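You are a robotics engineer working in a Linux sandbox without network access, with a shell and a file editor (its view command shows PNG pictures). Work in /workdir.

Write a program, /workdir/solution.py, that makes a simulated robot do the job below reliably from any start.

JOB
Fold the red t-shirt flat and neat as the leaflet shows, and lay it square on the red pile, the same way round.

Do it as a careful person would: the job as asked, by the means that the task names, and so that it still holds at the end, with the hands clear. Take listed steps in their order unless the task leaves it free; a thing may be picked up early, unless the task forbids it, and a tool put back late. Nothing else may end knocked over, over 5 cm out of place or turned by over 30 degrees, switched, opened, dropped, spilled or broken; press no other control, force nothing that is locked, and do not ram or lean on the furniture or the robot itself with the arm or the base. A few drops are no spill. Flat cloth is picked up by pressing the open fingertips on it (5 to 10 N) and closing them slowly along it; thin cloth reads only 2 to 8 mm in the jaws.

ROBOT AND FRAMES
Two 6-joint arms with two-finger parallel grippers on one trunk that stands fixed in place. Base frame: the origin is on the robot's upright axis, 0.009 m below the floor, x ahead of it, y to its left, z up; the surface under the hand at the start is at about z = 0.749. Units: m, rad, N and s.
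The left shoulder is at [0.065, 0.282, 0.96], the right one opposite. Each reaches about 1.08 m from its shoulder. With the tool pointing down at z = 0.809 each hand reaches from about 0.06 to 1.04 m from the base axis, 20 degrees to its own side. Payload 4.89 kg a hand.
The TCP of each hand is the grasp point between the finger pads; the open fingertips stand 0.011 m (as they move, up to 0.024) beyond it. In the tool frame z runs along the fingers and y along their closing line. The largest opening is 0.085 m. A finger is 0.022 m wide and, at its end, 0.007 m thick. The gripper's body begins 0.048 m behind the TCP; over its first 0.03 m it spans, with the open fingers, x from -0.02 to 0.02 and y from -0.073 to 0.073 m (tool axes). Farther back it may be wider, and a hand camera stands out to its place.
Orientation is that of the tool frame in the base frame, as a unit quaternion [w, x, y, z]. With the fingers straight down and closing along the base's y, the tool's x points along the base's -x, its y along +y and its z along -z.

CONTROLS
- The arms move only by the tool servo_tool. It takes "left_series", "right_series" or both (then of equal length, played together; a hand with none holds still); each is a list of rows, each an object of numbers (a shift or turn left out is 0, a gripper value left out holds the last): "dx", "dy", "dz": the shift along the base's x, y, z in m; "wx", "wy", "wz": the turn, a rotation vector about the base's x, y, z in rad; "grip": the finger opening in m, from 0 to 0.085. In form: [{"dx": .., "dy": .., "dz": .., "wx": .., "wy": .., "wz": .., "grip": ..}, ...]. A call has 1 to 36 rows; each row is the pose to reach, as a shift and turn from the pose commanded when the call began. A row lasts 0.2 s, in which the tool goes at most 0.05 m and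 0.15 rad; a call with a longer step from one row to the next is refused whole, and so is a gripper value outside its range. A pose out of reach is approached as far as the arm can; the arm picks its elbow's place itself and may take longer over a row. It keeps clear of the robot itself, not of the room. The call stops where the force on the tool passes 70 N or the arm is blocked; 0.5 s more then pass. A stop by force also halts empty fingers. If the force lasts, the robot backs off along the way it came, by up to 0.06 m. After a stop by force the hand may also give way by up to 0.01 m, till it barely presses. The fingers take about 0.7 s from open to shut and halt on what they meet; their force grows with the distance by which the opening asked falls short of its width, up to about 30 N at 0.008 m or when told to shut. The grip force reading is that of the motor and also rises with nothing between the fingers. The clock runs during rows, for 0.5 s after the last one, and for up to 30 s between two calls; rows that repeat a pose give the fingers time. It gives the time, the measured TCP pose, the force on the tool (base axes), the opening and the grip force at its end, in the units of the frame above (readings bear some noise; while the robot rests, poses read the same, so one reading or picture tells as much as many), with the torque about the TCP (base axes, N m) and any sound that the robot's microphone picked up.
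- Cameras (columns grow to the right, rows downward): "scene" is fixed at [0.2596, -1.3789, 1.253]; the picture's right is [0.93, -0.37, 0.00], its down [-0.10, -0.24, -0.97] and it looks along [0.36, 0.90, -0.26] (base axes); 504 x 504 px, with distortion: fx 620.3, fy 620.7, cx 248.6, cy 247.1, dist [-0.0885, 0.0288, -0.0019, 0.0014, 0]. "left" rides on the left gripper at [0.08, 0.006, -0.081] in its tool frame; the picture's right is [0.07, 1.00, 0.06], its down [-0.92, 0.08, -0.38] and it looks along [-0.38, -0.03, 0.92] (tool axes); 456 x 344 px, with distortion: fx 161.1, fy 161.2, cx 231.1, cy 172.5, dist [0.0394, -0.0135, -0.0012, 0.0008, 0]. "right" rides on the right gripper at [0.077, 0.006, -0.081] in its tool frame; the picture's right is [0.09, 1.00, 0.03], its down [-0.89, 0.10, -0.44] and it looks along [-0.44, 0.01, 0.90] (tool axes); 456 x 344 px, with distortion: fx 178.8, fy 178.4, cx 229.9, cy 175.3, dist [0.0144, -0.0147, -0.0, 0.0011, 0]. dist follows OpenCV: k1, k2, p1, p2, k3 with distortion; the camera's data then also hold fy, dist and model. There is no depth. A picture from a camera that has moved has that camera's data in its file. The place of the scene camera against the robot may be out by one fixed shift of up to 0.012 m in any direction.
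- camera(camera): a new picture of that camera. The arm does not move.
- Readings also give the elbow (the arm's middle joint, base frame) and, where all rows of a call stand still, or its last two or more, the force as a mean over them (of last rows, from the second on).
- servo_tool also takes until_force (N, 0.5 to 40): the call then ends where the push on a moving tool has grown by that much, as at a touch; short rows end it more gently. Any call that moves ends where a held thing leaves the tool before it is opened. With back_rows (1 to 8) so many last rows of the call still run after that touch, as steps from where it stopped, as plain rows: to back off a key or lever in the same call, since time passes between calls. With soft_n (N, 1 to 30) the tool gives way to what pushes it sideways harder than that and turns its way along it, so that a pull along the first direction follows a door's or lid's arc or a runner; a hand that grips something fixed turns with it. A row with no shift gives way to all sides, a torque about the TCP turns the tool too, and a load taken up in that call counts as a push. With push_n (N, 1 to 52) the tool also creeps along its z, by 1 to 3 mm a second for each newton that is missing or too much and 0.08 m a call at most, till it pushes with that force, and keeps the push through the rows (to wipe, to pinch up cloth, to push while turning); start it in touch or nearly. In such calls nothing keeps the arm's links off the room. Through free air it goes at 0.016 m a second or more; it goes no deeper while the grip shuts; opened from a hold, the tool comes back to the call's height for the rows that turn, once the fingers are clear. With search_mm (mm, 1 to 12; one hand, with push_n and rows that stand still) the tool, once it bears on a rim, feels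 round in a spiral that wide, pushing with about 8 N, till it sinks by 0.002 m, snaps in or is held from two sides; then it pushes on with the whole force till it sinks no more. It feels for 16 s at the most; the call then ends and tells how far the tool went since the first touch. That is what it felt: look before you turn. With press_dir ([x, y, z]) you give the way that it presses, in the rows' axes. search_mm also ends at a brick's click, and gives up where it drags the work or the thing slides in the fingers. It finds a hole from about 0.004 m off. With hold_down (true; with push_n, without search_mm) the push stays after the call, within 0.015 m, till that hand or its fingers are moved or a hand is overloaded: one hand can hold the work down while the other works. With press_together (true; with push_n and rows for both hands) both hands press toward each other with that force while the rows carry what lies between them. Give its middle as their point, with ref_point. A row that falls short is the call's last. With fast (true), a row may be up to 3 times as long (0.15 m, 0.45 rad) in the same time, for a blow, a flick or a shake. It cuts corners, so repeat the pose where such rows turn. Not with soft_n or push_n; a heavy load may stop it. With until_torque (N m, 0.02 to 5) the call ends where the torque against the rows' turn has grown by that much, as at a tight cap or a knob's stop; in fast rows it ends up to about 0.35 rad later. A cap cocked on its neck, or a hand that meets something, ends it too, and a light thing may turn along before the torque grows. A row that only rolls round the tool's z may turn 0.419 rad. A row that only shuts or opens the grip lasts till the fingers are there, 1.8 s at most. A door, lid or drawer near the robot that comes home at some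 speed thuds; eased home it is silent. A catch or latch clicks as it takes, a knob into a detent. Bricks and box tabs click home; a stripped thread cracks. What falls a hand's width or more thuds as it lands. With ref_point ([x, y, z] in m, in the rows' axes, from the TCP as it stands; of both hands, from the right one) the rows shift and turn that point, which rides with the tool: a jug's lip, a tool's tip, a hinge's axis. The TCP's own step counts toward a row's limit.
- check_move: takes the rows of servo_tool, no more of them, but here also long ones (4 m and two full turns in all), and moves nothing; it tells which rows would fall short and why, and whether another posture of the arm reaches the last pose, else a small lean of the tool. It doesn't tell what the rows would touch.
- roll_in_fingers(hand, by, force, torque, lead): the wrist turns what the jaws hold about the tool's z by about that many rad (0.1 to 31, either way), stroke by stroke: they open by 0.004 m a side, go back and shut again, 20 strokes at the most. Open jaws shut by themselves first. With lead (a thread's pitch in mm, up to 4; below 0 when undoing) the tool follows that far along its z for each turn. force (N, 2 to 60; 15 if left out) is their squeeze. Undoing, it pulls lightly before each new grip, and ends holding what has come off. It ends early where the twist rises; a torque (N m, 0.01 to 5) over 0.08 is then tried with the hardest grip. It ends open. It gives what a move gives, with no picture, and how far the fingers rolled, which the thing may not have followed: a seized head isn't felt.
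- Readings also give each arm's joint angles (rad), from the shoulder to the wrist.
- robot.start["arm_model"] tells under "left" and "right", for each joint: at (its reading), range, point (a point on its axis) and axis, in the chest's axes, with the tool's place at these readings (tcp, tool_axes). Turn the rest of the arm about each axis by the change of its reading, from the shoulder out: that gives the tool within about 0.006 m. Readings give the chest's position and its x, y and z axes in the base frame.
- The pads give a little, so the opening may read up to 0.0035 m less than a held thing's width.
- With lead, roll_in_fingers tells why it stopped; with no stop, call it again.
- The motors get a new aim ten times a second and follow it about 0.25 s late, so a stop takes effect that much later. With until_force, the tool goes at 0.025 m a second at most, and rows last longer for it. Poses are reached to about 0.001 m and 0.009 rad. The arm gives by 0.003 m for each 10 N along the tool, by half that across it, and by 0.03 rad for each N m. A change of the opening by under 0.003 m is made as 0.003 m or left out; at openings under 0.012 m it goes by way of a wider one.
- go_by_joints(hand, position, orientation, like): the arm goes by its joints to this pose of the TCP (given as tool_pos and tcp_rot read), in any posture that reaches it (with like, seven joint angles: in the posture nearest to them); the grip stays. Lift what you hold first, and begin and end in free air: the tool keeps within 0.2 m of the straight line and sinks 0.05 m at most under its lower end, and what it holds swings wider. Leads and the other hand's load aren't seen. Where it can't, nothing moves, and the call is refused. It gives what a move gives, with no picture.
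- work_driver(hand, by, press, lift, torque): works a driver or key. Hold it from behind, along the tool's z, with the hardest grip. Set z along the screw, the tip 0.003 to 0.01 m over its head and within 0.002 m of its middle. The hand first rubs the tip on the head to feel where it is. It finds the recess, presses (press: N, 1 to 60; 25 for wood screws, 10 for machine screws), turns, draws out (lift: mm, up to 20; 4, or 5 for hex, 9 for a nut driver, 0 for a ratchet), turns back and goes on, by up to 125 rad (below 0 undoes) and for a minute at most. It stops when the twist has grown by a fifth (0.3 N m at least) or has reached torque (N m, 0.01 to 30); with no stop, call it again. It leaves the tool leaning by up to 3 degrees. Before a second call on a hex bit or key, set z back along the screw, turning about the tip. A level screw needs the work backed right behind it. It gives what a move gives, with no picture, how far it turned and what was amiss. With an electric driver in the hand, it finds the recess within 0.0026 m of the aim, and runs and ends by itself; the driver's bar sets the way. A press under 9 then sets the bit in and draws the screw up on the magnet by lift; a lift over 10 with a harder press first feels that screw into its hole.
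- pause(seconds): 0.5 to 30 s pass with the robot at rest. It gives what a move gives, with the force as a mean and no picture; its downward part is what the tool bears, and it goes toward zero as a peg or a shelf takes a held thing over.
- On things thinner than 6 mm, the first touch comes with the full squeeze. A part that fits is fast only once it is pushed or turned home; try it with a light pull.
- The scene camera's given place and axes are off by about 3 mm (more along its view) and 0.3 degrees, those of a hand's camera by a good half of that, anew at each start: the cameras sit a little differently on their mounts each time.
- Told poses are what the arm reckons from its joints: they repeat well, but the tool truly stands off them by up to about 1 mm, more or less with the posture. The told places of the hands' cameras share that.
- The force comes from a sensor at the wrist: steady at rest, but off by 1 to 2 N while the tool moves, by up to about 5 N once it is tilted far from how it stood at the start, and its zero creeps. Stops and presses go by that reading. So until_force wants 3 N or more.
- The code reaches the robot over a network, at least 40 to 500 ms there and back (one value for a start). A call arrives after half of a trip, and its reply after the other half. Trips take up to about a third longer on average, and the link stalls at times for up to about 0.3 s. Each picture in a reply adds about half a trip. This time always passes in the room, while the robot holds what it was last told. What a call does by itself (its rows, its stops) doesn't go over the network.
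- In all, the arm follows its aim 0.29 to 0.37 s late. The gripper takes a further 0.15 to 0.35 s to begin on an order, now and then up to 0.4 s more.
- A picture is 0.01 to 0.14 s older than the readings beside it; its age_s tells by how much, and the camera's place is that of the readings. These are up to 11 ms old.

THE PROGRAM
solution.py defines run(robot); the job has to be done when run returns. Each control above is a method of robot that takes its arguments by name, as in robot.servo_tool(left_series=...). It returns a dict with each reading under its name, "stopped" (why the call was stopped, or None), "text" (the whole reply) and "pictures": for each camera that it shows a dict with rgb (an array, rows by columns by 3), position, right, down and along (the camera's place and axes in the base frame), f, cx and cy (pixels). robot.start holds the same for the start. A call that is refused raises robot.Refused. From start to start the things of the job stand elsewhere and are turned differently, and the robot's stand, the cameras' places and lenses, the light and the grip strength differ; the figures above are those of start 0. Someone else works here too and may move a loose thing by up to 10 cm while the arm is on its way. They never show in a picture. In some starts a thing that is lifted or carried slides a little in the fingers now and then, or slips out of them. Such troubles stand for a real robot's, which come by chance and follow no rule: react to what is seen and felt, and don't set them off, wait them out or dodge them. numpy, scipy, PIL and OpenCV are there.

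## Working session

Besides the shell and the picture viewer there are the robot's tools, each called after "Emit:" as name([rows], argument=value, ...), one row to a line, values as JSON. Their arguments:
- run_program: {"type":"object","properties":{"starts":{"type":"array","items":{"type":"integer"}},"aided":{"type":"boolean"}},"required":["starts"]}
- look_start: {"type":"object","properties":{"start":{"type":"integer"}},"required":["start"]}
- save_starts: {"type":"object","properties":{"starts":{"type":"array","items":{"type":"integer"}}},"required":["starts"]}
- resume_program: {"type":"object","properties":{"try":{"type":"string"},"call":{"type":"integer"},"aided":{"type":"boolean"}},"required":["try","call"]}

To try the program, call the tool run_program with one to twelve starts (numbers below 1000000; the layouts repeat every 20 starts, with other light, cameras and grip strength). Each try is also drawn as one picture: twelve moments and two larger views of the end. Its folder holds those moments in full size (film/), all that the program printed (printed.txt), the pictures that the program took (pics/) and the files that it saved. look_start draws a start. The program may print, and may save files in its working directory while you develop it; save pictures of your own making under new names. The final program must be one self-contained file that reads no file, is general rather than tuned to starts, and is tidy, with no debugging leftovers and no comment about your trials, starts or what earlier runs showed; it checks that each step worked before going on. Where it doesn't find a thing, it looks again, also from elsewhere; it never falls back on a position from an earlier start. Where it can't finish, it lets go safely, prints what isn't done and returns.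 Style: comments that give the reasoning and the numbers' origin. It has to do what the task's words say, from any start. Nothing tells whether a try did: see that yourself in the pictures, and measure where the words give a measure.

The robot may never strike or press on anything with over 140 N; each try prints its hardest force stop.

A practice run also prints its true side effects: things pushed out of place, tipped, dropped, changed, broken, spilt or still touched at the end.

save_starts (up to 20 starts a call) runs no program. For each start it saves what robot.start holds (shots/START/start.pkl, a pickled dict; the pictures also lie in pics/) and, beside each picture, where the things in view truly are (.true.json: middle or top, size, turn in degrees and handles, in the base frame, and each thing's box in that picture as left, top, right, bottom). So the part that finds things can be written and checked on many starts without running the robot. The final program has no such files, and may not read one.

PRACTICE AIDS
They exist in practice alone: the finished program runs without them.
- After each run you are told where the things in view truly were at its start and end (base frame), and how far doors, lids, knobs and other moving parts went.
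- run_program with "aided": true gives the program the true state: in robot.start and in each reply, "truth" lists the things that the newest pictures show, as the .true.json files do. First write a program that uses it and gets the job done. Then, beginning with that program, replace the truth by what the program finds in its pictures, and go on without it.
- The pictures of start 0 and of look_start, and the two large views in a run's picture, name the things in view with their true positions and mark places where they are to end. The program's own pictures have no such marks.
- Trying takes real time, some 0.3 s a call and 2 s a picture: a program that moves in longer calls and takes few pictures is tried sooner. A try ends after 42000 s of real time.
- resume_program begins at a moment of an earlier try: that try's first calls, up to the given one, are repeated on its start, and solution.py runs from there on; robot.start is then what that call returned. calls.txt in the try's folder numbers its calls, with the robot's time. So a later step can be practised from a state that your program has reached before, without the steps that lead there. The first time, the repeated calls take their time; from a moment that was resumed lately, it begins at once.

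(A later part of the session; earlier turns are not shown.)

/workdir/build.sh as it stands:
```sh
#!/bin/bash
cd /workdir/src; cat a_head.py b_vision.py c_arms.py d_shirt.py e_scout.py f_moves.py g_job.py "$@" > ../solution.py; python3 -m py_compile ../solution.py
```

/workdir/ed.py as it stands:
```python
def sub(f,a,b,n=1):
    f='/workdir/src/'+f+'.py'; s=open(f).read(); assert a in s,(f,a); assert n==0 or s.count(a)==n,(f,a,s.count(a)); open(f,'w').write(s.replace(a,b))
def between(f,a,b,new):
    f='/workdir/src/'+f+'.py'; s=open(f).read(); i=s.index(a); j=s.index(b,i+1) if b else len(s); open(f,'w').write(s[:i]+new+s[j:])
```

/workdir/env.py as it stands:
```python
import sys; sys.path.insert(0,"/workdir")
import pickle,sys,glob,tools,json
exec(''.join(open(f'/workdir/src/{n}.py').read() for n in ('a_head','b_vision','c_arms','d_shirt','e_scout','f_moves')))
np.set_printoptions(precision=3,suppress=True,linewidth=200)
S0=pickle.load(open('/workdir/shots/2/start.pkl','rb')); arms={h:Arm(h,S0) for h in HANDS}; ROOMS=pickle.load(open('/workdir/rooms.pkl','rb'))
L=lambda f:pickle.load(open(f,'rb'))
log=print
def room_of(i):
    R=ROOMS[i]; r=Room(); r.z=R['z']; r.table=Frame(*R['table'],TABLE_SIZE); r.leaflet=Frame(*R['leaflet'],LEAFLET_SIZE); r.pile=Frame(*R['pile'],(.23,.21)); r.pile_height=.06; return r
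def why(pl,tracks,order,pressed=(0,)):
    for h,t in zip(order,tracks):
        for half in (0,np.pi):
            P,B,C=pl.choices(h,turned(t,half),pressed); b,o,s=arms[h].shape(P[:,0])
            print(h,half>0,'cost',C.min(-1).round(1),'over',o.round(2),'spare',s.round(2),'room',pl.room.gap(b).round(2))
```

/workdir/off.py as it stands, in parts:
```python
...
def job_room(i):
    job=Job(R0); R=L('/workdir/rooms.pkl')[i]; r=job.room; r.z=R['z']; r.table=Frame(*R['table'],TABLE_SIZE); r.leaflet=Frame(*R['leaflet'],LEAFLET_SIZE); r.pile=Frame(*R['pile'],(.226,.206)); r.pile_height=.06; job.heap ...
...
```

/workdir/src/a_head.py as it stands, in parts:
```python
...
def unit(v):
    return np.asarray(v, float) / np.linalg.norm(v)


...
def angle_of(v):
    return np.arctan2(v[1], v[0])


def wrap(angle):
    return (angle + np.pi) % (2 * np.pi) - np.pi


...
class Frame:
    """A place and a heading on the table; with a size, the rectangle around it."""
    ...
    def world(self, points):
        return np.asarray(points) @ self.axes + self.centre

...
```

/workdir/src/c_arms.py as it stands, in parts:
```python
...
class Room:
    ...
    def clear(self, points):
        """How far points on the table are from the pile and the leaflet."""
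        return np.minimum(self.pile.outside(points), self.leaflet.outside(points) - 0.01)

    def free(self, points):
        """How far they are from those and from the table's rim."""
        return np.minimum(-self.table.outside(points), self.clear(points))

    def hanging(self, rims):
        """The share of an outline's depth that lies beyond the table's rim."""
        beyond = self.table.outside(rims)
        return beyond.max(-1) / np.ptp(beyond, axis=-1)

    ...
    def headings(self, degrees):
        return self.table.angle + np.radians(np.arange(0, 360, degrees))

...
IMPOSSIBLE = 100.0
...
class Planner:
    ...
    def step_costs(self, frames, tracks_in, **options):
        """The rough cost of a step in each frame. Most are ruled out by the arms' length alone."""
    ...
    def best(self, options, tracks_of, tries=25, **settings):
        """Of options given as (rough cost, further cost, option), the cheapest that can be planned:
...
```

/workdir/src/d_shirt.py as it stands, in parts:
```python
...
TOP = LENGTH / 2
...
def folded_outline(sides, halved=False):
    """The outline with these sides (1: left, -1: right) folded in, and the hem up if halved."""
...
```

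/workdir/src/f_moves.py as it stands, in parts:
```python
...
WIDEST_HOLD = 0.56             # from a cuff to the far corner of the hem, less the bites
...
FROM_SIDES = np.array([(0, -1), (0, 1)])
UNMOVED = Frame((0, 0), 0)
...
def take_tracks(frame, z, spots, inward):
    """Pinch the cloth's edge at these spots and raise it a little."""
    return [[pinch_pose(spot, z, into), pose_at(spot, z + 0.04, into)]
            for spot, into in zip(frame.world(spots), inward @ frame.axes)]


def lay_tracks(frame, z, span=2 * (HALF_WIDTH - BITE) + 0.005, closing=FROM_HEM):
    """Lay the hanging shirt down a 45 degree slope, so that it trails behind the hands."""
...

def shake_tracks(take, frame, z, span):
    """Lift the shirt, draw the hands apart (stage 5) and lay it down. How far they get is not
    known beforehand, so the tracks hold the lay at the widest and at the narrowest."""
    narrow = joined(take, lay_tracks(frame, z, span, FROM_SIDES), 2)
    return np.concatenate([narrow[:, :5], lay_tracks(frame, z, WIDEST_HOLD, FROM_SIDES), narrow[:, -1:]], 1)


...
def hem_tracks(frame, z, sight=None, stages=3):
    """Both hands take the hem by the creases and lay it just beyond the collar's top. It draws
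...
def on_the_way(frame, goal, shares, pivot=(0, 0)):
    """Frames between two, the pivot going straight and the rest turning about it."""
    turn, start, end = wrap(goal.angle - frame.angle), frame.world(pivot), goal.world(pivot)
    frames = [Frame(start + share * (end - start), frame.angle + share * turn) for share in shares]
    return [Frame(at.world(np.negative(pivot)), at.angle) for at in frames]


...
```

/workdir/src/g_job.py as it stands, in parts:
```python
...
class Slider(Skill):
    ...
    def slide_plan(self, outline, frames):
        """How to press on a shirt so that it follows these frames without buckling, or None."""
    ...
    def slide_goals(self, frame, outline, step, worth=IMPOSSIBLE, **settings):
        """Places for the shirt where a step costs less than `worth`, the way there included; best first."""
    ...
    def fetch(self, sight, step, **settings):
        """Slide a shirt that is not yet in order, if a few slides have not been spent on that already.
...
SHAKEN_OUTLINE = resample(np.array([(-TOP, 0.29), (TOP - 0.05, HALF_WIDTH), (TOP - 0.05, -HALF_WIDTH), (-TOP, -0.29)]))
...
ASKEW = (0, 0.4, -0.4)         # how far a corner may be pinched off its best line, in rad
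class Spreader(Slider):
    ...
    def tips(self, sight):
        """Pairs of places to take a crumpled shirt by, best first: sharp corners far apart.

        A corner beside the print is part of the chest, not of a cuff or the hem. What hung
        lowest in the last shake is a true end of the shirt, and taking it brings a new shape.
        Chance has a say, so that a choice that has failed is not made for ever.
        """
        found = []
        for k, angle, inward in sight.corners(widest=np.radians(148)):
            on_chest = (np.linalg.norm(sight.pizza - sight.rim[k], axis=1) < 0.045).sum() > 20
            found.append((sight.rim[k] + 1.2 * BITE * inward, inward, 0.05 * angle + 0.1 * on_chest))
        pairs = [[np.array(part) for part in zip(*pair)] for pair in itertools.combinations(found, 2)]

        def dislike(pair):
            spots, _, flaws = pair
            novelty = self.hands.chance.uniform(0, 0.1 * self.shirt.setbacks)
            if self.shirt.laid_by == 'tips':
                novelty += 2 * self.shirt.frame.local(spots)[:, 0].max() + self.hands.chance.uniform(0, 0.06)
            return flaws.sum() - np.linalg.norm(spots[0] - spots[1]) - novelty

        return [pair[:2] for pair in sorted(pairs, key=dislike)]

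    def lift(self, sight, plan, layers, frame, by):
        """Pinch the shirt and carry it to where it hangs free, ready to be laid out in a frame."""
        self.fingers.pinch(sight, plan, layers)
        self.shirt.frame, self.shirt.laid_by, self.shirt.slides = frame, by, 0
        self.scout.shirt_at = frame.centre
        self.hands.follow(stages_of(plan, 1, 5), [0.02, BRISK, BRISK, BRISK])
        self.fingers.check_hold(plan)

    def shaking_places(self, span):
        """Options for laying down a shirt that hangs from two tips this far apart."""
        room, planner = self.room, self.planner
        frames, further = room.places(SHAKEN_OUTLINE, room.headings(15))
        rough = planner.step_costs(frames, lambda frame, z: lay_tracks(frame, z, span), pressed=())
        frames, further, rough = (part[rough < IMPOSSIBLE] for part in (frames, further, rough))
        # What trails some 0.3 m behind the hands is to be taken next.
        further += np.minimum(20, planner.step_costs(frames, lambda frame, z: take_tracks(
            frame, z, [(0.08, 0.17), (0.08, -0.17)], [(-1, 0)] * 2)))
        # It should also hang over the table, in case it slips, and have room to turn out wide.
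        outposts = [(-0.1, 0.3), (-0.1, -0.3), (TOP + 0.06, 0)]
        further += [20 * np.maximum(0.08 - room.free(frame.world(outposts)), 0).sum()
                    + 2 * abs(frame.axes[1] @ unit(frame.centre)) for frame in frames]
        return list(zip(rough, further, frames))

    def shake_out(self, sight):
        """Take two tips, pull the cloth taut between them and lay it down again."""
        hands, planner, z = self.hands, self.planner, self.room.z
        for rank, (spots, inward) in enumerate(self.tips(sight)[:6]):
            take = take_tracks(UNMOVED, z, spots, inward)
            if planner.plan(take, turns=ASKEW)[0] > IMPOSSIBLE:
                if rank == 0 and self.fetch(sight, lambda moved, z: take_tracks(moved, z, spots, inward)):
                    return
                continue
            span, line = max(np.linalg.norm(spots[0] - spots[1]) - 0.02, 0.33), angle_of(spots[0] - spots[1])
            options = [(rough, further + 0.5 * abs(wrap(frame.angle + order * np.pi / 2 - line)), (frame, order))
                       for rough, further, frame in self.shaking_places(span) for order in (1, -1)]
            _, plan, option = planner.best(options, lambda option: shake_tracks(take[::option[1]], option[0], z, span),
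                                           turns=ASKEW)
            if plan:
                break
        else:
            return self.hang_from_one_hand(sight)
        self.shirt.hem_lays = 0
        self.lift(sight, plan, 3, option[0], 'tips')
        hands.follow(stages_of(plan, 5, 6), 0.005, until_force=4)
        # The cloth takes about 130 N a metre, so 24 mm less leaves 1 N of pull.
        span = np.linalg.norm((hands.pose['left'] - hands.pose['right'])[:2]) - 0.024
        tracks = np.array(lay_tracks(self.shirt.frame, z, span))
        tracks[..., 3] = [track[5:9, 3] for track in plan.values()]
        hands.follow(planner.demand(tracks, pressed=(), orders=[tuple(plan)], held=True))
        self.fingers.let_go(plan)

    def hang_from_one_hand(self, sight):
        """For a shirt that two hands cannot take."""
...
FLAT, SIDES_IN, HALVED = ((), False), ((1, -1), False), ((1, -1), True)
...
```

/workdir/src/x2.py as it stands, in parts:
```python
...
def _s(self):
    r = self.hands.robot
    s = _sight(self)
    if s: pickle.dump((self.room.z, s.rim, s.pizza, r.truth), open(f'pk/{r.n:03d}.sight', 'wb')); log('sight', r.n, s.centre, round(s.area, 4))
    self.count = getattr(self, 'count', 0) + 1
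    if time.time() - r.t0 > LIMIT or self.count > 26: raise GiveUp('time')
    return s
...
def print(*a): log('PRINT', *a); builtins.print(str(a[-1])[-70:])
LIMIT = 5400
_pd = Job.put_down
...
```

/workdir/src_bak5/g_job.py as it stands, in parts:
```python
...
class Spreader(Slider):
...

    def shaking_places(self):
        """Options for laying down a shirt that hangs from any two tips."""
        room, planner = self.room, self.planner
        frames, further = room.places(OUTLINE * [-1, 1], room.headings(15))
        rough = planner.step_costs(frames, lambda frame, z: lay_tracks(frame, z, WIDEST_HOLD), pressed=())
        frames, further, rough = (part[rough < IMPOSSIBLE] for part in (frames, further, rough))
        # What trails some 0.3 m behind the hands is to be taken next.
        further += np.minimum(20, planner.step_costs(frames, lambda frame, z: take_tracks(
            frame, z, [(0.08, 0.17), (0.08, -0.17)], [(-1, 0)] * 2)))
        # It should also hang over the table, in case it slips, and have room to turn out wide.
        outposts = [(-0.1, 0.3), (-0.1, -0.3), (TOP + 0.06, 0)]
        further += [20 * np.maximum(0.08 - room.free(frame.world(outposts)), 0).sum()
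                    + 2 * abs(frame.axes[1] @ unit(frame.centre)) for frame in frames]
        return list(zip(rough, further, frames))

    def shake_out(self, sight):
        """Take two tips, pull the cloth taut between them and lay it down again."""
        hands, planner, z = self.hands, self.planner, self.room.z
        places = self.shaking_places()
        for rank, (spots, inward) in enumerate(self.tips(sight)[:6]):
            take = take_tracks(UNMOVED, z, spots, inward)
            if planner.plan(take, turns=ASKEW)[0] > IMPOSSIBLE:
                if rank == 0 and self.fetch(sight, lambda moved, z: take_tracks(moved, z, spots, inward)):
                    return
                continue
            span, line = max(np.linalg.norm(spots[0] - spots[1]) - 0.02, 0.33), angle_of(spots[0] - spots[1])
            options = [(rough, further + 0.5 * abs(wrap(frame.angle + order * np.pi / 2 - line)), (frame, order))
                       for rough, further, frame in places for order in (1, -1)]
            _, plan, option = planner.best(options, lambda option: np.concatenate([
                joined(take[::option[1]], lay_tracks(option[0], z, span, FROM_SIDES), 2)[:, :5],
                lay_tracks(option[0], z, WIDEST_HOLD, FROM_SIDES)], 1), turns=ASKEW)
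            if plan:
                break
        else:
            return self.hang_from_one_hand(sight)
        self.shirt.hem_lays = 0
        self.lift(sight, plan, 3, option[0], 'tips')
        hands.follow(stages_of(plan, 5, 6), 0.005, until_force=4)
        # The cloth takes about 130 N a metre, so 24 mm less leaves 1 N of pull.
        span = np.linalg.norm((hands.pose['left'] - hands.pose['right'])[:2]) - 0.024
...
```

```bash
cd /workdir && cat ed.py off.py mockall.sh && cat mock.py | head -150
```

```text
def sub(f,a,b,n=1):
    f='/workdir/src/'+f+'.py'; s=open(f).read(); assert a in s,(f,a); assert n==0 or s.count(a)==n,(f,a,s.count(a)); open(f,'w').write(s.replace(a,b))
def between(f,a,b,new):
    f='/workdir/src/'+f+'.py'; s=open(f).read(); i=s.index(a); j=s.index(b,i+1) if b else len(s); open(f,'w').write(s[:i]+new+s[j:])
"""offline Job on saved pictures"""
import os,sys,pickle,glob
sys.path.insert(0,'/workdir'); import tools
exec(''.join(open(f'/workdir/src/{n}.py').read() for n in ('a_head','b_vision','c_arms','d_shirt','e_scout','f_moves','g_job')))
np.set_printoptions(precision=3,suppress=True,linewidth=200); log=print
L=lambda f:pickle.load(open(f,'rb'))
class R0: start=L('/workdir/shots/2/start.pkl'); Refused=KeyError
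def job_of(run,st):
    job=Job(R0); d=f'/workdir/runs/{run}_start{st}'; r=job.room
    R=L(d+'/room.pkl') if os.path.exists(d+'/room.pkl') else L('/workdir/rooms.pkl')[int(st)]
    r.z=R['z']; r.table=Frame(*R['table'],TABLE_SIZE); r.leaflet=Frame(*R['leaflet'],LEAFLET_SIZE); r.pile=Frame(*R['pile'],(.23,.21)); r.pile_height=R.get('pile_height',.06); job.dir=d
    return job
def sight_of(job,k):
    S=L(f'{job.dir}/pk/{k:03d}.sight'); job.scout.shirt_at=S[1].mean(0); job.truth=S[3]; job.pics=[]
    for n in range(k,0,-2):
        f=glob.glob(f'{job.dir}/pk/{n:03d}_*.pkl')
        if not f or len(job.pics)>=3 and not len(job.scout.shirt_in(job.pics)[1]): break
        job.pics.append(L(f[0]))
    return job.scout.shirt_in(job.pics)[0]
def all_sights(pattern):
    for f in sorted(glob.glob(pattern)):
        run,st=f.split('/')[1].split('_start'); job=job_of(run,st); k=int(os.path.basename(f)[:3]); yield f'{run}/{st}:{k}',job,sight_of(job,k)
def job_room(i):
    job=Job(R0); R=L('/workdir/rooms.pkl')[i]; r=job.room; r.z=R['z']; r.table=Frame(*R['table'],TABLE_SIZE); r.leaflet=Frame(*R['leaflet'],LEAFLET_SIZE); r.pile=Frame(*R['pile'],(.226,.206)); r.pile_height=.06; job.heap=R['heap']; return job
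def pose_of(run,st,n):
    """tool pose from a saved camera record"""
    import json
    f=glob.glob(f'/workdir/runs/{run}_start{st}/pk/{n:03d}_*.pkl')[0]; p=L(f); h='left' if 'left' in f else 'right'
    S=L(f'/workdir/shots/{st}/start.pkl') if os.path.exists(f'/workdir/shots/{st}') else R0.start
    ax=lambda p:np.array([p['right'],p['down'],p['along']]).T; Rt=Rotation.from_quat(np.roll(S[h+'_tcp_rot'],-1)).as_matrix(); D=ax(p)@ax(S['pictures'][h]).T
    pose=pose_from(np.array(p['position'])-D@(np.array(S['pictures'][h]['position'])-S[h+'_tool_pos']),Rotation.from_matrix(D@Rt).as_matrix()); return h,pose
def pairs(job,P,n=4):
    a,b=(job.hands.arms[h].shape(P[h])[0] for h in HANDS); d=np.linalg.norm(a[:,None]-b,axis=-1); g=d-NEAREST
    return [(int(i),int(j),round(float(g[i,j]),3),round(float(d[i,j]),3)) for i,j in zip(*np.unravel_index(np.argsort(g,axis=None)[:n],g.shape))]
def at_tcp(pose,tcp): return np.r_[np.array(tcp)+TCP_TO_TIP*rotation_of(pose)[:,2],pose[3:]]
def stuck_poses(run,st):
    import json
    d=f'/workdir/runs/{run}_start{st}/pics/'; S=L(f'/workdir/shots/{st}/start.pkl') if os.path.exists(f'/workdir/shots/{st}') else R0.start; out=[]
    for f in sorted(glob.glob(d+'*_scene.json')):
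        n=int(os.path.basename(f)[:3]); P={}
        for h,k in zip(HANDS,(n-2,n-1)):
            g=d+f'{k:03d}_{h}.json'
            if not os.path.exists(g): break
            p=json.load(open(g)); p=p.get('camera_data',p)
            ax=lambda p:np.array([p['right'],p['down'],p['along']]).T; Rt=Rotation.from_quat(np.roll(S[h+'_tcp_rot'],-1)).as_matrix(); D=ax(p)@ax(S['pictures'][h]).T
            P[h]=pose_from(np.array(p['position'])-D@(np.array(S['pictures'][h]['position'])-S[h+'_tool_pos']),Rotation.from_matrix(D@Rt).as_matrix())
        else: out.append(P)
    return out
export OMP_NUM_THREADS=1 OPENBLAS_NUM_THREADS=1; cd /workdir
echo "$@" | xargs -n1 -P2 sh -c 'timeout 500 python3 mock.py $0 > mk/$0.out 2>&1'
for i in "$@"; do tail -3 mk/$i.out | cut -c1-200; echo '   ' $(grep '>>' mk/m_start$i/log.txt | cut -d' ' -f2 | cut -c1-9) $(grep -m1 '^fit' mk/m_start$i/log.txt|cut -c18-); grep -h 'Trying\|Not done' mk/m_start$i/log.txt | sort | uniq -c | head -3|cut -c1-150; done
"""kinematic stand-in for the robot: python3 mock.py ROOM [START]"""
import sys,os,pickle,time
i=int(sys.argv[1]); st=sys.argv[2] if len(sys.argv)>2 else str(i)
R=pickle.load(open('/workdir/rooms.pkl','rb'))[i]; S0=pickle.load(open('/workdir/shots/2/start.pkl','rb'))
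d=f'/workdir/mk/m_start{st}'; os.system(f'rm -rf {d}'); os.makedirs(d); os.chdir(d)
exec(compile(open('/workdir/solution.py').read(),'/workdir/solution.py','exec'))
SEEN=set()
def pf(p,R,y):
    q=pose_from(p,R); q[3]=y+wrap(q[3]-y); return q
def warn(*a):
    f=sys._getframe(2); n=[]
    while f: n.append(f.f_code.co_name); f=f.f_back
    k=(a[0],*[x for x in n if x not in('servo_tool','play','follow','g')][:3])
    if k not in SEEN: SEEN.add(k); builtins.print(*a,*k[1:])
class Mock:
    class Refused(Exception): pass
    def __init__(s):
        s.start=S0; s.p={h:np.array(S0[h+'_tool_pos']) for h in HANDS}; s.R={h:Rotation.from_quat(np.roll(S0[h+'_tcp_rot'],-1)).as_matrix() for h in HANDS}
        s.w={h:.085 for h in HANDS}; s.f={h:0 for h in HANDS}; s.t=0; s.awake=0; s.hold={}; s.arms={h:Arm(h,S0) for h in HANDS}; s.yaw={h:0 for h in HANDS}
        g=lattice(np.arange(-.3,.3,.003),np.arange(-.3,.3,.003)).reshape(-1,2); poly=OUTLINE[::4].astype('f4')
        s.M=g[[cv2.pointPolygonTest(poly,tuple(q),False)>0 for q in g]]
        v=TOP-s.M[:,0]; s.pr=(v>.103)&(np.abs(s.M[:,1])<(0.2-v)*.44)|(np.abs(v-.235)<.014)&(np.abs(s.M[:,1])<.063); s.up=np.ones(len(s.M),bool); s.lay=np.zeros(len(s.M))
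        s.X=Frame(R['heap'][0],R['heap'][1]-np.pi/2).world(s.M*[.3,.42]); s.heap=True; s.up[:]=False
        s.table=Frame(*R['table'],TABLE_SIZE); s.pile=Frame(*R['pile'],(.228,.205)); s.z=R['z']
    def tip(s,h): return s.p[h]+.024*s.R[h][:,2]
    def floor(s,h):
        t=s.tip(h); Rm=np.abs(s.R[h][2]); b=s.z+.06*(s.pile.outside(t)<-.02); on=np.linalg.norm(s.X-t[:2],axis=1).min()<.02
        return b+max(.006*on-Rm[1]*s.w[h]/2,Rm[1]*(s.w[h]/2+.007))+.011*Rm[0]-tip_rise(s.w[h])
    def reply(s,stopped=None):
        r={'time':round(s.t,1),'stopped':stopped,'text':''}
        for h in HANDS: r.update({h+'_tool_pos':s.p[h].round(4).tolist(),h+'_tcp_rot':np.roll(Rotation.from_matrix(s.R[h]).as_quat(),1).tolist(),h+'_ft_force':[0,0,s.f[h]],h+'_torque':[0,0,0],h+'_width':.0065 if h in s.hold else round(s.w[h],4),h+'_finger_force':20})
        return r
    def pause(s,seconds): return s.reply()
    def servo_tool(s,left_series=None,right_series=None,fast=False,until_force=None,push_n=None,**k):
        ser={h:x for h,x in (('left',left_series),('right',right_series)) if x}; p0=dict(s.p); R0=dict(s.R); n=len(next(iter(ser.values()))); assert n<=36
        t0={h:s.tip(h) for h in ser}; stop=None; T=s.t
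        for j in range(n):
            s.t+=.2
            for h,rows in ser.items():
                r=rows[j]; p=p0[h]+[r.get(c,0) for c in('dx','dy','dz')]; Rm=Rotation.from_rotvec([r.get(c,0) for c in('wx','wy','wz')]).as_matrix()@R0[h]
                m=3 if fast else 1
                if np.linalg.norm(p-s.p[h])>.05*m+.01*bool(push_n) or Rotation.from_matrix(Rm@s.R[h].T).magnitude()>.15*m: raise s.Refused(f'row {j} too long {np.linalg.norm(p-s.p[h])} {Rotation.from_matrix(Rm@s.R[h].T).magnitude()}')
                s.p[h],s.R[h]=p,Rm; s.w[h]=r.get('grip',s.w[h]); assert 0<=s.w[h]<=.085
                if s.tip(h)[2]<s.z+.02 and -.02<s.pile.outside(s.tip(h))<.015:
                    l=s.pile.local(s.tip(h)); ax=np.abs(l).argmax(); mv=-np.sign(l[ax])*s.pile.axes[ax]*(.015-s.pile.outside(s.tip(h))); s.pile.centre+=mv; s.X+=mv
                pen=s.floor(h)-s.tip(h)[2]; s.f[h]=0
                if push_n and s.w[h]>.06 and np.linalg.norm((s.tip(h)-t0[h])[:2])>.005: pen=0
                if push_n or pen>0:
                    s.f[h]=7; s.p[h]=p+[0,0,pen]
                    if until_force: stop='as much as was asked'
                    elif pen>.004 and not push_n: warn('  !! pressed',h,round(pen,3))
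            P={h:pf(s.p[h],s.R[h],s.yaw[h]) for h in HANDS}; s.yaw={h:P[h][3] for h in HANDS}; sh={h:s.arms[h].shape(P[h]) for h in HANDS}
            for h in ser:
                if sh[h][1]>.008 or sh[h][2]<-.04: warn('  !! reach',h,j,P[h].round(2),sh[h][1].round(3),sh[h][2].round(3))
            if gap_between(sh['left'][0],sh['right'][0])<-.01: warn('  !! arms',j,gap_between(sh['left'][0],sh['right'][0]).round(3))
            for h in ser:
                dist=np.linalg.norm(s.X-s.tip(h)[:2],axis=1)
                if s.w[h]<.002 and h not in s.hold and s.f[h] and dist.min()<.01: s.hold[h]=None; s.top=0; s.trail=[]
                if h in s.hold and push_n: s.hold[h]=(s.tip(h)[:2],P[h][3])
            if s.hold:
                mid=np.mean([s.tip(h) for h in s.hold],0); s.top=max(s.top,mid[2]-s.z); s.trail.append(mid)
                if until_force and len(s.hold)==2 and np.linalg.norm(s.tip('left')-s.tip('right'))>.46: stop='as much as was asked'
                if all(s.w[h]>.01 for h in s.hold): s.release()
            if stop: break
        s.t+=.7
        if push_n and all(s.w[h]>.06 for h in ser):
            a=np.mean([t0[h] for h in ser],0)[:2]; b=np.mean([s.tip(h) for h in ser],0)[:2]; h=list(ser)[0]
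            if s.pile.outside(a)<0: s.pile.centre+=b-a
            else: s.X=Frame(b,wrap(s.yaw[h]-pf(p0[h],R0[h],0)[3])).world(s.X-a)
        if s.hold or push_n or (not until_force and min(min(s.tip(h)[2],t0[h][2]) for h in ser)<s.z+.04): s.awake+=s.t-T
        return s.reply(stop)
    def release(s):
        A=np.array([v[0] for v in s.hold.values()]); B=np.array([s.tip(h)[:2] for h in s.hold]); tr=np.array(s.trail); a,b=A.mean(0),B.mean(0)
        if s.top>.3:
            back=unit(tr[np.flatnonzero(tr[:,2]>s.z+.2)[-1],:2]-b)
            if s.pile.outside(b)<0:
                u=unit(s.X.mean(0)-a); s.X=Frame(b,angle_of(back)).world(Frame(a,angle_of(u)).local(s.X)*[1,-1]); s.up=~s.up; s.lay=-s.lay
            elif s.heap:
                l=unit(s.tip('left')[:2]-s.tip('right')[:2]); v=TOP-.16-s.M[:,0]; s.X=b+np.abs(v)[:,None]*back+s.M[:,1:]*l*.95
                s.up=(v<0)^(left_of(back)@l<0); s.lay=s.up*1.; s.heap=False
            else:
                l0=unit(A[0]-A[1]); u=left_of(l0); u*=np.sign((s.X.mean(0)-a)@u); l1=unit(B[0]-B[1]); k=np.linalg.norm(s.X-A[0],axis=1).argmin()
                s.up[:]=s.up[k]^((left_of(u)@l0)*(left_of(back)@l1)<0); s.lay[:]=0
                s.X=b+(s.M[:,:1]+TOP-.025)*back+s.M[:,1:]*np.sign(s.M[k,1])*l1
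        elif s.top<.035: s.X=s.X+b-a
        else:
            u=unit(b-a); e=(s.X-(a+b)/2)@u; m=e<0; s.X[m]-=2*e[m,None]*u; s.up[m]=~s.up[m]; s.lay[m]=2*s.lay.max()+1-s.lay[m]
        s.hold={}
    def camera(s,camera):
        s.t+=.3
        h=camera if camera in HANDS else 'left'; p=dict(S0['pictures'][h]); R0=Rotation.from_quat(np.roll(S0[h+'_tcp_rot'],-1)).as_matrix(); D=s.R[h]@R0.T
        p['position']=s.p[h]+D@(np.array(p['position'])-S0[h+'_tool_pos']); p['dist']=[0]*5; p['fy']=p['f']
        for k in('right','down','along'): p[k]=D@p[k]
        u,v=np.meshgrid(np.arange(456),np.arange(344)); ray=((u-p['cx'])/p['f'])[...,None]*p['right']+((v-p['cy'])/p['f'])[...,None]*p['down']+p['along']
        hit=lambda z:(p['position']+ray*((z-p['position'][2])/np.minimum(ray[...,2:],-1e-3)))[...,:2]
        im=np.full((344,456,3),130,'u1'); q=hit(s.z+.055); im[s.pile.outside(q)<0]=(170,50,50); l=s.pile.local(q); vv=.114-l[...,0]; im[(vv>.103)&(np.abs(l[...,1])<(.2-vv)*.44)]=(230,200,80)
        tex=np.zeros((600,600),'u1'); o=np.argsort(s.lay,kind='stable'); c=np.rint((s.X[o]+[0,1.2])/.004).astype(int); tex[c[:,1],c[:,0]]=1+((s.pr&s.up)*(1+(TOP-s.M[:,0]>.21)))[o]
        q=((hit(s.z+(.07 if s.pile.outside(s.X.mean(0))<0 else .004))+[0,1.2])/.004).astype('f4'); t=cv2.remap(cv2.medianBlur(tex,3),q,None,cv2.INTER_NEAREST); im[t==1]=(170,50,50); im[t==2]=(230,200,80); im[t==3]=(230,225,225)
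        p['rgb']=im; return dict(s.reply(),pictures={camera:p})
def survey(self):
    r=self.room; r.z=R['z']; r.table=Frame(*R['table'],TABLE_SIZE); r.leaflet=Frame(*R['leaflet'],LEAFLET_SIZE); r.pile=Frame(*R['pile'],(.23,.21)); r.pile_height=.06; self.shirt_at=np.array(R['heap'][0]); self.measure_pile()
Scout.survey=survey
REC=[]
_play=Hands.play
def play(self,rows,grip=None,**o):
    r=_play(self,rows,grip,**o); REC.append((sys._getframe(1).f_code.co_name+'/'+sys._getframe(2).f_code.co_name,{h:(np.array([self.pose[h]]) if 'until_force' in o else v) for h,v in rows.items()},self.width('right'))); return r
Hands.play=play
m=Mock(); t0=time.time(); print=log
run(m); builtins.print('room',i,'sim',round(m.t),'awake',round(m.awake),'cpu',round(time.time()-t0),'on pile',m.pile.local(m.X).min(0).round(3),m.pile.local(m.X).max(0).round(3))
pickle.dump(REC,open('rec.pkl','wb'))
```

```bash
cd /workdir && cp -r src src_bak9 && cat > e.py <<'EOF'
from ed import *
sub('g_job',"axis=1) < 0.045).sum() > 20","axis=1) < 0.058).sum() > 20")
between('g_job','    def shaking_places(self, span):','        self.shirt.hem_lays = 0\n        self.lift(','''    def shaking_places(self):
        """Options for laying down a shirt that hangs from two tips: a frame, and how far the hands may part."""
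        room, planner = self.room, self.planner
        frames, further = room.places(SHAKEN_OUTLINE, room.headings(15))
        # Where the table is too short for the widest hold, a slacker one still opens the heap.
        holds = WIDEST_HOLD * np.array([1, 0.8])
        rough = np.transpose([planner.step_costs(frames, functools.partial(lay_tracks, span=hold), pressed=())
                              for hold in holds])
        frames, further, rough = (part[rough.min(1) < IMPOSSIBLE] for part in (frames, further, rough))
        # What trails some 0.3 m behind the hands is to be taken next.
        further += np.minimum(20, planner.step_costs(frames, lambda frame, z: take_tracks(
            frame, z, [(0.08, 0.17), (0.08, -0.17)], [(-1, 0)] * 2)))
        # It should also hang over the table, in case it slips, and have room to turn out wide.
        outposts = [(-0.1, 0.3), (-0.1, -0.3), (TOP + 0.06, 0)]
        further += [20 * np.maximum(0.08 - room.free(frame.world(outposts)), 0).sum()
                    + 2 * abs(frame.axes[1] @ unit(frame.centre)) for frame in frames]
        return [(rough[k, j], further[k] + 100 * (WIDEST_HOLD - hold), frame, hold)
                for (k, frame), (j, hold) in itertools.product(enumerate(frames), enumerate(holds))]

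    def shake_out(self, sight):
        """Take two tips, pull the cloth taut between them and lay it down again."""
        hands, planner, z = self.hands, self.planner, self.room.z
        places = self.shaking_places()
        for rank, (spots, inward) in enumerate(self.tips(sight)[:6]):
            take = take_tracks(UNMOVED, z, spots, inward)
            if planner.plan(take, turns=ASKEW)[0] > IMPOSSIBLE:
                if rank == 0 and self.fetch(sight, lambda moved, z: take_tracks(moved, z, spots, inward)):
                    return
                continue
            span, line = max(np.linalg.norm(spots[0] - spots[1]) - 0.02, 0.33), angle_of(spots[0] - spots[1])
            options = [(rough, further + 0.5 * abs(wrap(frame.angle + order * np.pi / 2 - line)),
                        (frame, take[::order], min(span, hold), hold))
                       for rough, further, frame, hold in places for order in (1, -1)]
            _, plan, option = planner.best(options, lambda option: shake_tracks(z, *option), turns=ASKEW)
            if plan:
                break
        else:
            return self.hang_from_one_hand(sight)
''')
sub('f_moves','def shake_tracks(take, frame, z, span):','def shake_tracks(z, frame, take, span, widest):')
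sub('f_moves','lay_tracks(frame, z, WIDEST_HOLD, FROM_SIDES), narrow','lay_tracks(frame, z, widest, FROM_SIDES), narrow')
sub('x2','LIMIT = 5400','LIMIT = 9000')
sub('x2','self.count > 26','self.count > 32')
EOF
python3 e.py && ./build.sh dev.py x2.py && time ./mockall.sh 0 621 638 627
```

```text
room 0 sim 284 awake 110 cpu 95 on pile [-0.118 -0.102] [0.128 0.102]
    shake_out lay_by_he fold_side fold_side fold_hem put_on_pi push_home push_home push_home push_home 0.007 [0.689 0.036] 72.0
  !! arms 7 -0.012 pinch lift shake_out
room 621 sim 306 awake 142 cpu 116 on pile [0.301 0.541] [0.512 0.794]
    shake_out fetch bring_wit shake_out lay_by_he fold_side fold_side fold_hem bring_wit fold_hem put_on_pi put_down 0.007 [ 0.665 -0.132] 188.5
      1 Not done: folding the shirt and laying it on the pile (the pile is out of reach for two hands).
room 638 sim 316 awake 147 cpu 39 on pile [-0.119 -0.103] [0.127 0.104]
    shake_out fetch bring_wit shake_out lay_by_he fold_side fold_side fold_hem bring_wit fold_hem put_on_pi 0.006 [ 0.722 -0.041] 123.4
room 627 sim 285 awake 109 cpu 141 on pile [-0.12  -0.102] [0.126 0.102]
    shake_out lay_by_he fold_side fold_side fold_hem bring_wit fold_hem put_on_pi bring_wit put_on_pi 0.006 [ 0.711 -0.114] 145.4
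real	4m18.928s
user	6m20.077s
sys	0m6.374s
```

```bash
cd /workdir && cat roomview.py && python3 roomview.py 621 201 241 501 638 627 && python3 - <<'EOF'
from off import *
for i in (621,201,241,501,638,627):
    j=job_room(i); r=j.room
    print(i,'table',r.table.centre,np.degrees(r.table.angle).round(),'leaf',r.leaflet.centre,np.degrees(r.leaflet.angle).round(),'pile',r.pile.centre,np.degrees(r.pile.angle).round(),'heap',j.heap[0])
EOF
```

```text
exec(open('/workdir/env.py').read())
def view(i,extra=None):
    r=room_of(i); pl=Planner(arms,r); im=np.full((420,560,3),255,'u1'); px=lambda q:np.stack([270-np.array(q)[...,1]*250,370-np.array(q)[...,0]*250],-1).round().astype('i4')
    g=lattice(np.arange(.1,1.3,.02),np.arange(-1.1,1.1,.02)).reshape(-1,2)
    for h,c,o in (('left',(255,120,120),0),('right',(120,120,255),2)):
        tr=np.array([[pose_at(p,r.z+.005,p-arms[h].base[:2])] for p in g]); ok=np.min([pl.choices(h,turned(tr,t),(0,))[2].min(-1)[:,0] for t in (0,np.pi)],0)<100
        for q in px(g[ok]): cv2.circle(im,tuple(q+o),1,c,-1)
    for F,c in ((r.table,(0,0,0)),(r.leaflet,(0,150,0)),(r.pile,(200,0,0))): cv2.polylines(im,[px(F.corners())],True,c,2)
    for a in arms.values(): cv2.circle(im,tuple(px(a.base[:2])),8,(0,0,0),-1)
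    cv2.circle(im,tuple(px(ROOMS[i]['heap'][0])),25,(200,0,0),2); cv2.putText(im,str(i),(5,20),0,.7,(0,0,0))
    if extra: extra(im,px)
    return im
if __name__=='__main__': tools.save('v/a.png',tools.grid([view(int(i)) for i in sys.argv[1:]],3))
621 table [0.855 0.079] -2.0 leaf [0.68  0.374] 188.0 pile [1.024 0.386] -175.0 heap [0.963 0.006]
201 table [0.863 0.083] -181.0 leaf [0.682 0.373] -170.0 pile [1.043 0.39 ] -171.0 heap [0.97 0.01]
241 table [0.863 0.083] -181.0 leaf [0.682 0.373] -170.0 pile [1.043 0.39 ] -171.0 heap [0.97 0.01]
501 table [0.863 0.083] -181.0 leaf [0.682 0.373] -170.0 pile [1.043 0.39 ] -171.0 heap [0.97 0.01]
638 table [ 0.91  -0.136] -47.0 leaf [ 0.74  -0.506] 312.0 pile [ 0.482 -0.313] -53.0 heap [ 0.912 -0.066]
627 table [ 0.855 -0.232] -40.0 leaf [ 0.8   -0.627] 320.0 pile [ 0.581 -0.433] -25.0 heap [ 0.906 -0.067]
```

View /workdir/v/a.png

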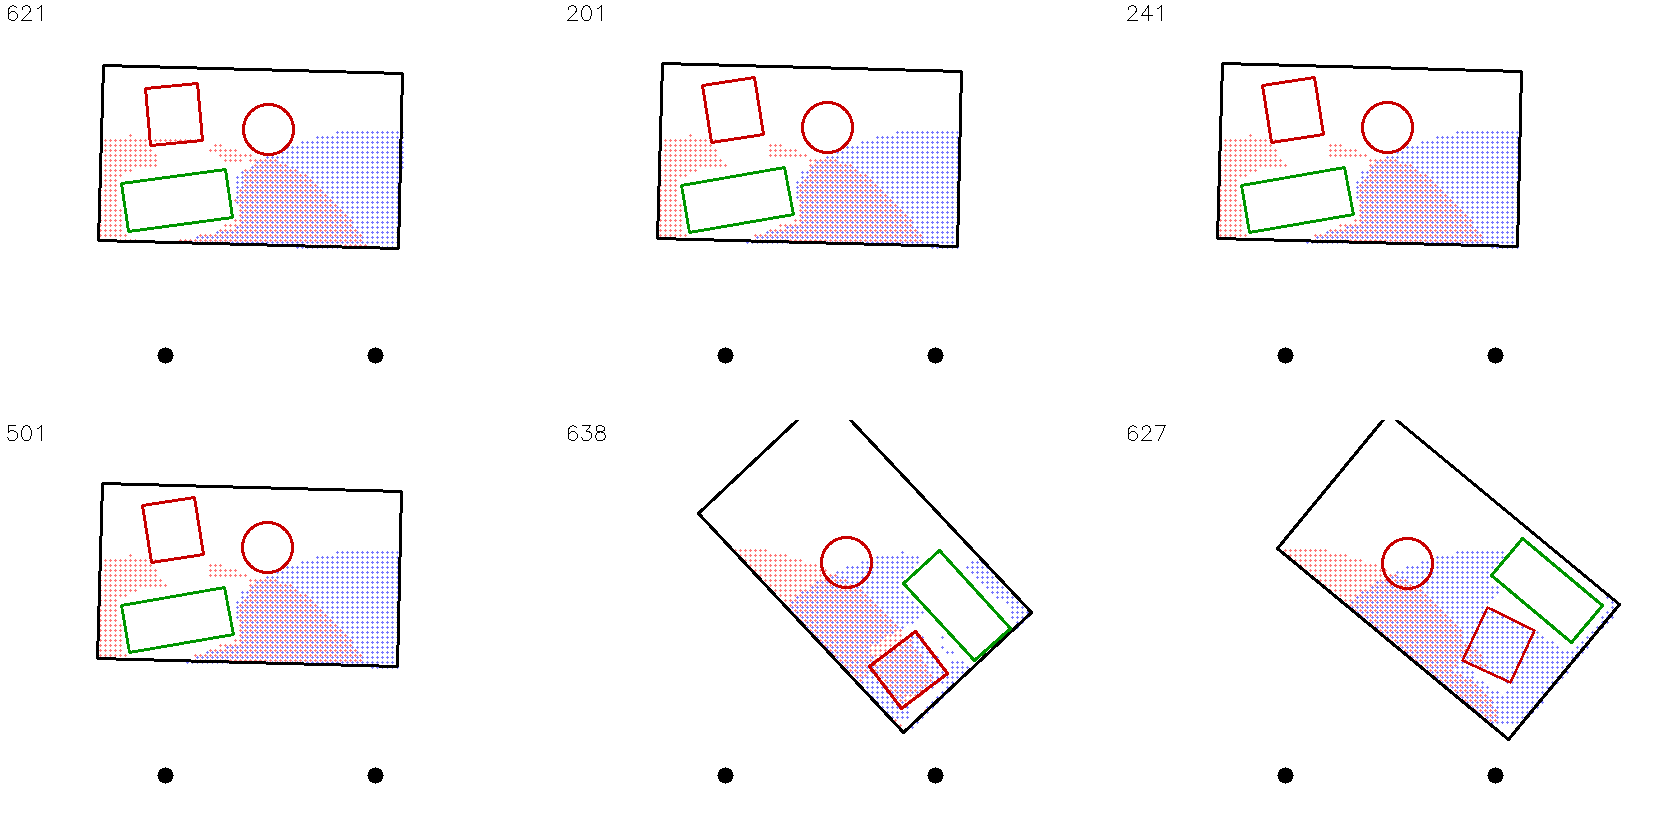

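```bash
cd /workdir && time ./mockall.sh 207 247 415 615 19 7 629 227
```

```text
room 207 sim 380 awake 152 cpu 102 on pile [-0.12  -0.105] [0.128 0.102]
    shake_out lay_by_he fold_side fold_side bring_wit fold_side fold_hem bring_wit fold_hem put_on_pi bring_wit put_on_pi bring_wit push_home push_home push_home 0.006 [ 0.799 -0.191] 250.4
room 247 sim 226 awake 89 cpu 33 on pile [-0.043  0.123] [0.244 0.623]
    shake_out fetch bring_wit shake_out lay_by_he fetch bring_wit lay_by_he fold_side fold_side bring_wit fold_side fold_hem bring_wit put_down 0.149 [0.853 0.131] 3.1
      1 Not done: folding the shirt and laying it on the pile (the hem cannot be brought within reach).
room 415 sim 286 awake 126 cpu 50 on pile [-0.118 -0.103] [0.127 0.103]
    shake_out fetch bring_wit shake_out lay_by_he fold_side fold_side fold_hem bring_wit fold_hem put_on_pi 0.008 [0.727 0.034] 129.2
room 615 sim 308 awake 139 cpu 40 on pile [-0.119 -0.102] [0.127 0.104]
    shake_out fetch bring_wit shake_out lay_by_he fold_side fold_side fold_hem bring_wit fold_hem put_on_pi 0.005 [0.751 0.052] 123.7
room 19 sim 386 awake 171 cpu 90 on pile [-0.118 -0.102] [0.127 0.102]
    shake_out fetch bring_wit shake_out lay_by_he fold_side fold_side fold_hem bring_wit fold_hem put_on_pi bring_wit put_on_pi bring_wit push_home push_home push_home 0.006 [ 0.842 -0.062] 184.6
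room 7 sim 330 awake 122 cpu 91 on pile [-0.119 -0.101] [0.126 0.102]
    shake_out lay_by_he fold_side fold_side fold_hem bring_wit fold_hem put_on_pi bring_wit put_on_pi push_home push_home 0.008 [ 0.739 -0.263] 245.4
room 629 sim 238 awake 96 cpu 128 on pile [-0.119 -0.104] [0.128 0.101]
    shake_out lay_by_he fold_side fold_side fold_hem bring_wit fold_hem put_on_pi 0.007 [0.639 0.052] 204.3
room 227 sim 306 awake 126 cpu 100 on pile [-0.119 -0.104] [0.128 0.102]
    shake_out lay_by_he fold_side fold_side fold_hem bring_wit fold_hem put_on_pi bring_wit put_on_pi 0.007 [ 0.797 -0.117] 245.7
real	5m21.839s
user	10m10.456s
sys	0m12.754s
```

```bash
cd /workdir && grep -v '^#' mk/m_start247/log.txt | cut -c1-160 | head -60; python3 roomview.py 247 207 227
```

```text
pile 2 [ 0.716 -0.276] -23.0 [0.229 0.207] 0.06 []
sight 8 [1.04  0.087] 0.0227
>> shake_out cpu=1
>> fetch cpu=1
>> bring_within_reach cpu=1
slide [0. 0.] 0.0 [-0.19  -0.017] 0.0
sight 20 [0.851 0.07 ] 0.0226
>> shake_out cpu=3
sight 36 [0.926 0.093] 0.1164
>> lay_by_hem cpu=6
fit [0.486 0.527] 0.149 [0.853 0.131] 3.1
>> fetch cpu=8
>> bring_within_reach cpu=8
slide [0. 0.] 0.0 [ 0.046 -0.053] 0.0
sight 48 [0.972 0.041] 0.1165
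>> lay_by_hem cpu=14
sight 62 [0.836 0.035] 0.1544
fit [0.486 0.527] 0.006 [0.819 0.052] 150.5
fit [0.486 0.367] 0.074 [ 0.783 -0.011] 149.9
fit [0.486 0.367] 0.075 [0.855 0.115] 151.3
>> fold_side cpu=24
sight 75 [0.867 0.074] 0.1148
fit [0.486 0.527] 0.079 [0.854 0.117] 151.1
fit [0.486 0.367] 0.006 [0.818 0.052] 150.4
fit [0.486 0.367] 0.051 [0.854 0.116] 151.3
fit [0.486 0.207] 0.08 [0.84  0.078] 163.8
>> fold_side cpu=25
>> bring_within_reach cpu=25
slide [0.818 0.052] 150.0 [0.955 0.021] 234.0
sight 87 [0.919 0.048] 0.1328
fit [0.486 0.527] 0.083 [0.955 0.022] 234.1
fit [0.486 0.367] 0.009 [0.956 0.022] 234.4
fit [0.486 0.367] 0.051 [0.896 0.064] 235.4
>> fold_side cpu=30
sight 100 [0.955 0.023] 0.0936
fit [0.486 0.527] 0.082 [0.955 0.023] 234.2
fit [0.486 0.367] 0.077 [0.956 0.022] 234.5
fit [0.486 0.367] 0.079 [0.954 0.024] 234.5
fit [0.486 0.207] 0.006 [0.955 0.023] 234.6
>> fold_hem cpu=31
>> bring_within_reach cpu=31
Not done: folding the shirt and laying it on the pile (the hem cannot be brought within reach).
>> put_down cpu=32
```

View /workdir/v/a.png

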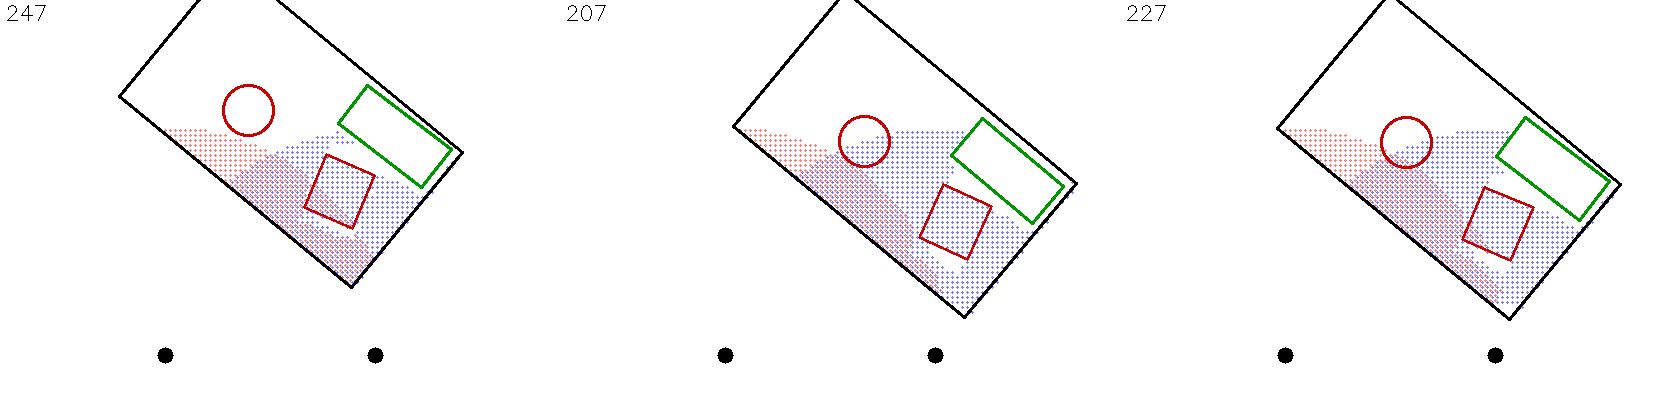

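```bash
cd /workdir && cat > t17.py <<'EOF'
from off import *
import time
j=job_room(247); f=j.folder; fr=Frame((0.955,0.023),np.radians(234.6)); o=folded_outline(*SIDES_IN); piv=o.mean(0)
goals=f.slide_goals(fr,o,hem_tracks)
for g in goals:
    print(g.centre,np.degrees(g.angle).round(),end=' ')
    for share in (1,.6,.35,.2):
        frames=on_the_way(fr,g,np.linspace(0,share,5),piv); passed=np.array([x.world(o[::8]) for x in frames])
        print('|',round(j.room.clear(passed[1:]).min(),3),round(j.room.hanging(passed[1:]).max(),2),bool(f.slide_plan(o,frames)),end=' ')
    print()
for d in ((-.1,0),(-.1,.1),(0,.1),(-.05,.05),(-.05,0),(-0.05,.12)):
    g=Frame(fr.centre+d,fr.angle); frames=on_the_way(fr,g,np.linspace(0,1,5),piv); passed=np.array([x.world(o[::8]) for x in frames])
    print(d,round(j.room.clear(passed[1:]).min(),3),bool(f.slide_plan(o,frames)))
for L in (0.24,.26,.3):
    import off; off.LONGEST_PUSH=L
    print(L,[[bool(f.slide_plan(o,on_the_way(fr,g,np.linspace(0,share,5),piv))) for share in (1,.6,.35,.2)] for g in goals[:4]])
EOF
python3 t17.py
```

```text
(-0.1, 0) -0.02 False
(-0.1, 0.1) 0.033 True
(0, 0.1) 0.042 True
(-0.05, 0.05) 0.026 True
(-0.05, 0) -0.0 True
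(-0.05, 0.12) 0.042 True
0.24 []
0.26 []
0.3 []
```

```bash
cd /workdir && cat > t17.py <<'EOF'
from off import *
import time,off
j=job_room(247); f=j.folder; room=j.room; pl=f.planner; o=folded_outline(*SIDES_IN)
for ang in range(0,360,12):
    places,costs=room.places(o,[np.radians(234.6+ang)])
    sc=pl.step_costs(places,hem_tracks)
    ks=np.argsort(sc+costs)[:6]
    if len(ks) and sc[ks[0]]<130: print(round(234.6+ang)%360,[(places[k].centre.round(2).tolist(),round(sc[k],1),round(costs[k],1),round(pl.plan(hem_tracks(places[k],room.z))[0],1)) for k in ks if sc[k]<130])
EOF
python3 t17.py | cut -c1-330; grep -n 'slide\|>>' runs/*_start247/log.txt | head -40 | cut -c1-150
```

```text
271 [([0.89, 0.07], np.float64(129.7), np.float64(5.8), np.float64(246.2)), ([0.85, 0.06], np.float64(128.1), np.float64(8.7), np.float64(240.5)), ([0.87, 0.09], np.float64(130.0), np.float64(8.7), np.float64(247.6))]
355 [([0.82, -0.02], np.float64(124.4), np.float64(9.0), np.float64(223.7)), ([0.84, 0.0], np.float64(126.3), np.float64(9.0), np.float64(223.7))]
7 [([0.8, -0.0], np.float64(128.2), np.float64(10.6), np.float64(227.3)), ([0.82, 0.02], np.float64(128.3), np.float64(10.6), np.float64(227.3))]
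19 [([0.77, 0.02], np.float64(127.7), np.float64(11.3), np.float64(228.2))]
67 [([0.79, 0.09], np.float64(106.7), np.float64(9.0), np.float64(208.2))]
91 [([0.86, 0.14], np.float64(8.2), np.float64(15.6), np.float64(111.9)), ([0.85, 0.11], np.float64(109.2), np.float64(15.6), np.float64(208.5))]
103 [([0.83, 0.09], np.float64(109.5), np.float64(20.4), np.float64(210.6)), ([0.86, 0.14], np.float64(123.7), np.float64(20.4), np.float64(207.0)), ([0.85, 0.11], np.float64(124.0), np.float64(20.4), np.float64(209.7)), ([0.88, 0.16], np.float64(125.0), np.float64(20.4), np.float64(111.8))]
115 [([0.83, 0.09], np.float64(118.8), np.float64(23.2), np.float64(229.0)), ([0.84, 0.11], np.float64(119.3), np.float64(23.2), np.float64(227.8))]
8:>> shake_out cpu=9
9:>> fetch cpu=9
10:>> bring_within_reach cpu=9
12:>> put_down cpu=10
15:>> shake_out cpu=12
16:>> fetch cpu=12
17:>> bring_within_reach cpu=12
20:#41 [304 t=103.7 +2.9] slide l:[0.897 0.072 0.764] F[1.8 0.3 3.2] w0.0853 g1.1 
21:#42 [337 t=105.1 +1.4] slide l:[0.898 0.072 0.842] F[0.0 -0.3 0.1] w0.0853 g0.1 
22:slide [0. 0.] 0.0 [-0.149 -0.014] 0.0
25:>> shake_out cpu=14
26:>> hang_from_one_hand cpu=16
30:>> trail cpu=16
35:>> shake_out cpu=18
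36:>> hang_from_one_hand cpu=20
40:>> trail cpu=20
45:>> shake_out cpu=22
46:>> hang_from_one_hand cpu=24
50:>> trail cpu=24
55:>> shake_out cpu=26
56:>> hang_from_one_hand cpu=28
60:>> trail cpu=29
65:>> shake_out cpu=31
66:>> hang_from_one_hand cpu=33
70:>> trail cpu=33
75:>> shake_out cpu=35
76:>> hang_from_one_hand cpu=36
80:>> trail cpu=36
85:>> shake_out cpu=38
86:>> fetch cpu=38
87:>> bring_within_reach cpu=38
92:#140 [3516 t=386.0 +2.6] slide l:[0.909 0.198 0.758] F[-1.1 -0.6 4.9] w0.0853 g0.2 r:[0.87 0.006 0.761] F[-0.8 0.8 4.8] w0.086 g1.6 
93:#141 [3533 t=387.5 +1.5] slide l:[0.909 0.199 0.835] F[0.5 -0.1 0.2] w0.0853 g0.0 r:[0.869 0.005 0.838] F[0.0 0.2 -0.9] w0.0853 g0.1 
94:slide [0. 0.] 0.0 [0.276 0.671] -48.0
97:>> shake_out cpu=40
98:>> hang_from_one_hand cpu=43
102:>> trail cpu=43
107:>> shake_out cpu=44
108:>> hang_from_one_hand cpu=46
112:>> trail cpu=47
```

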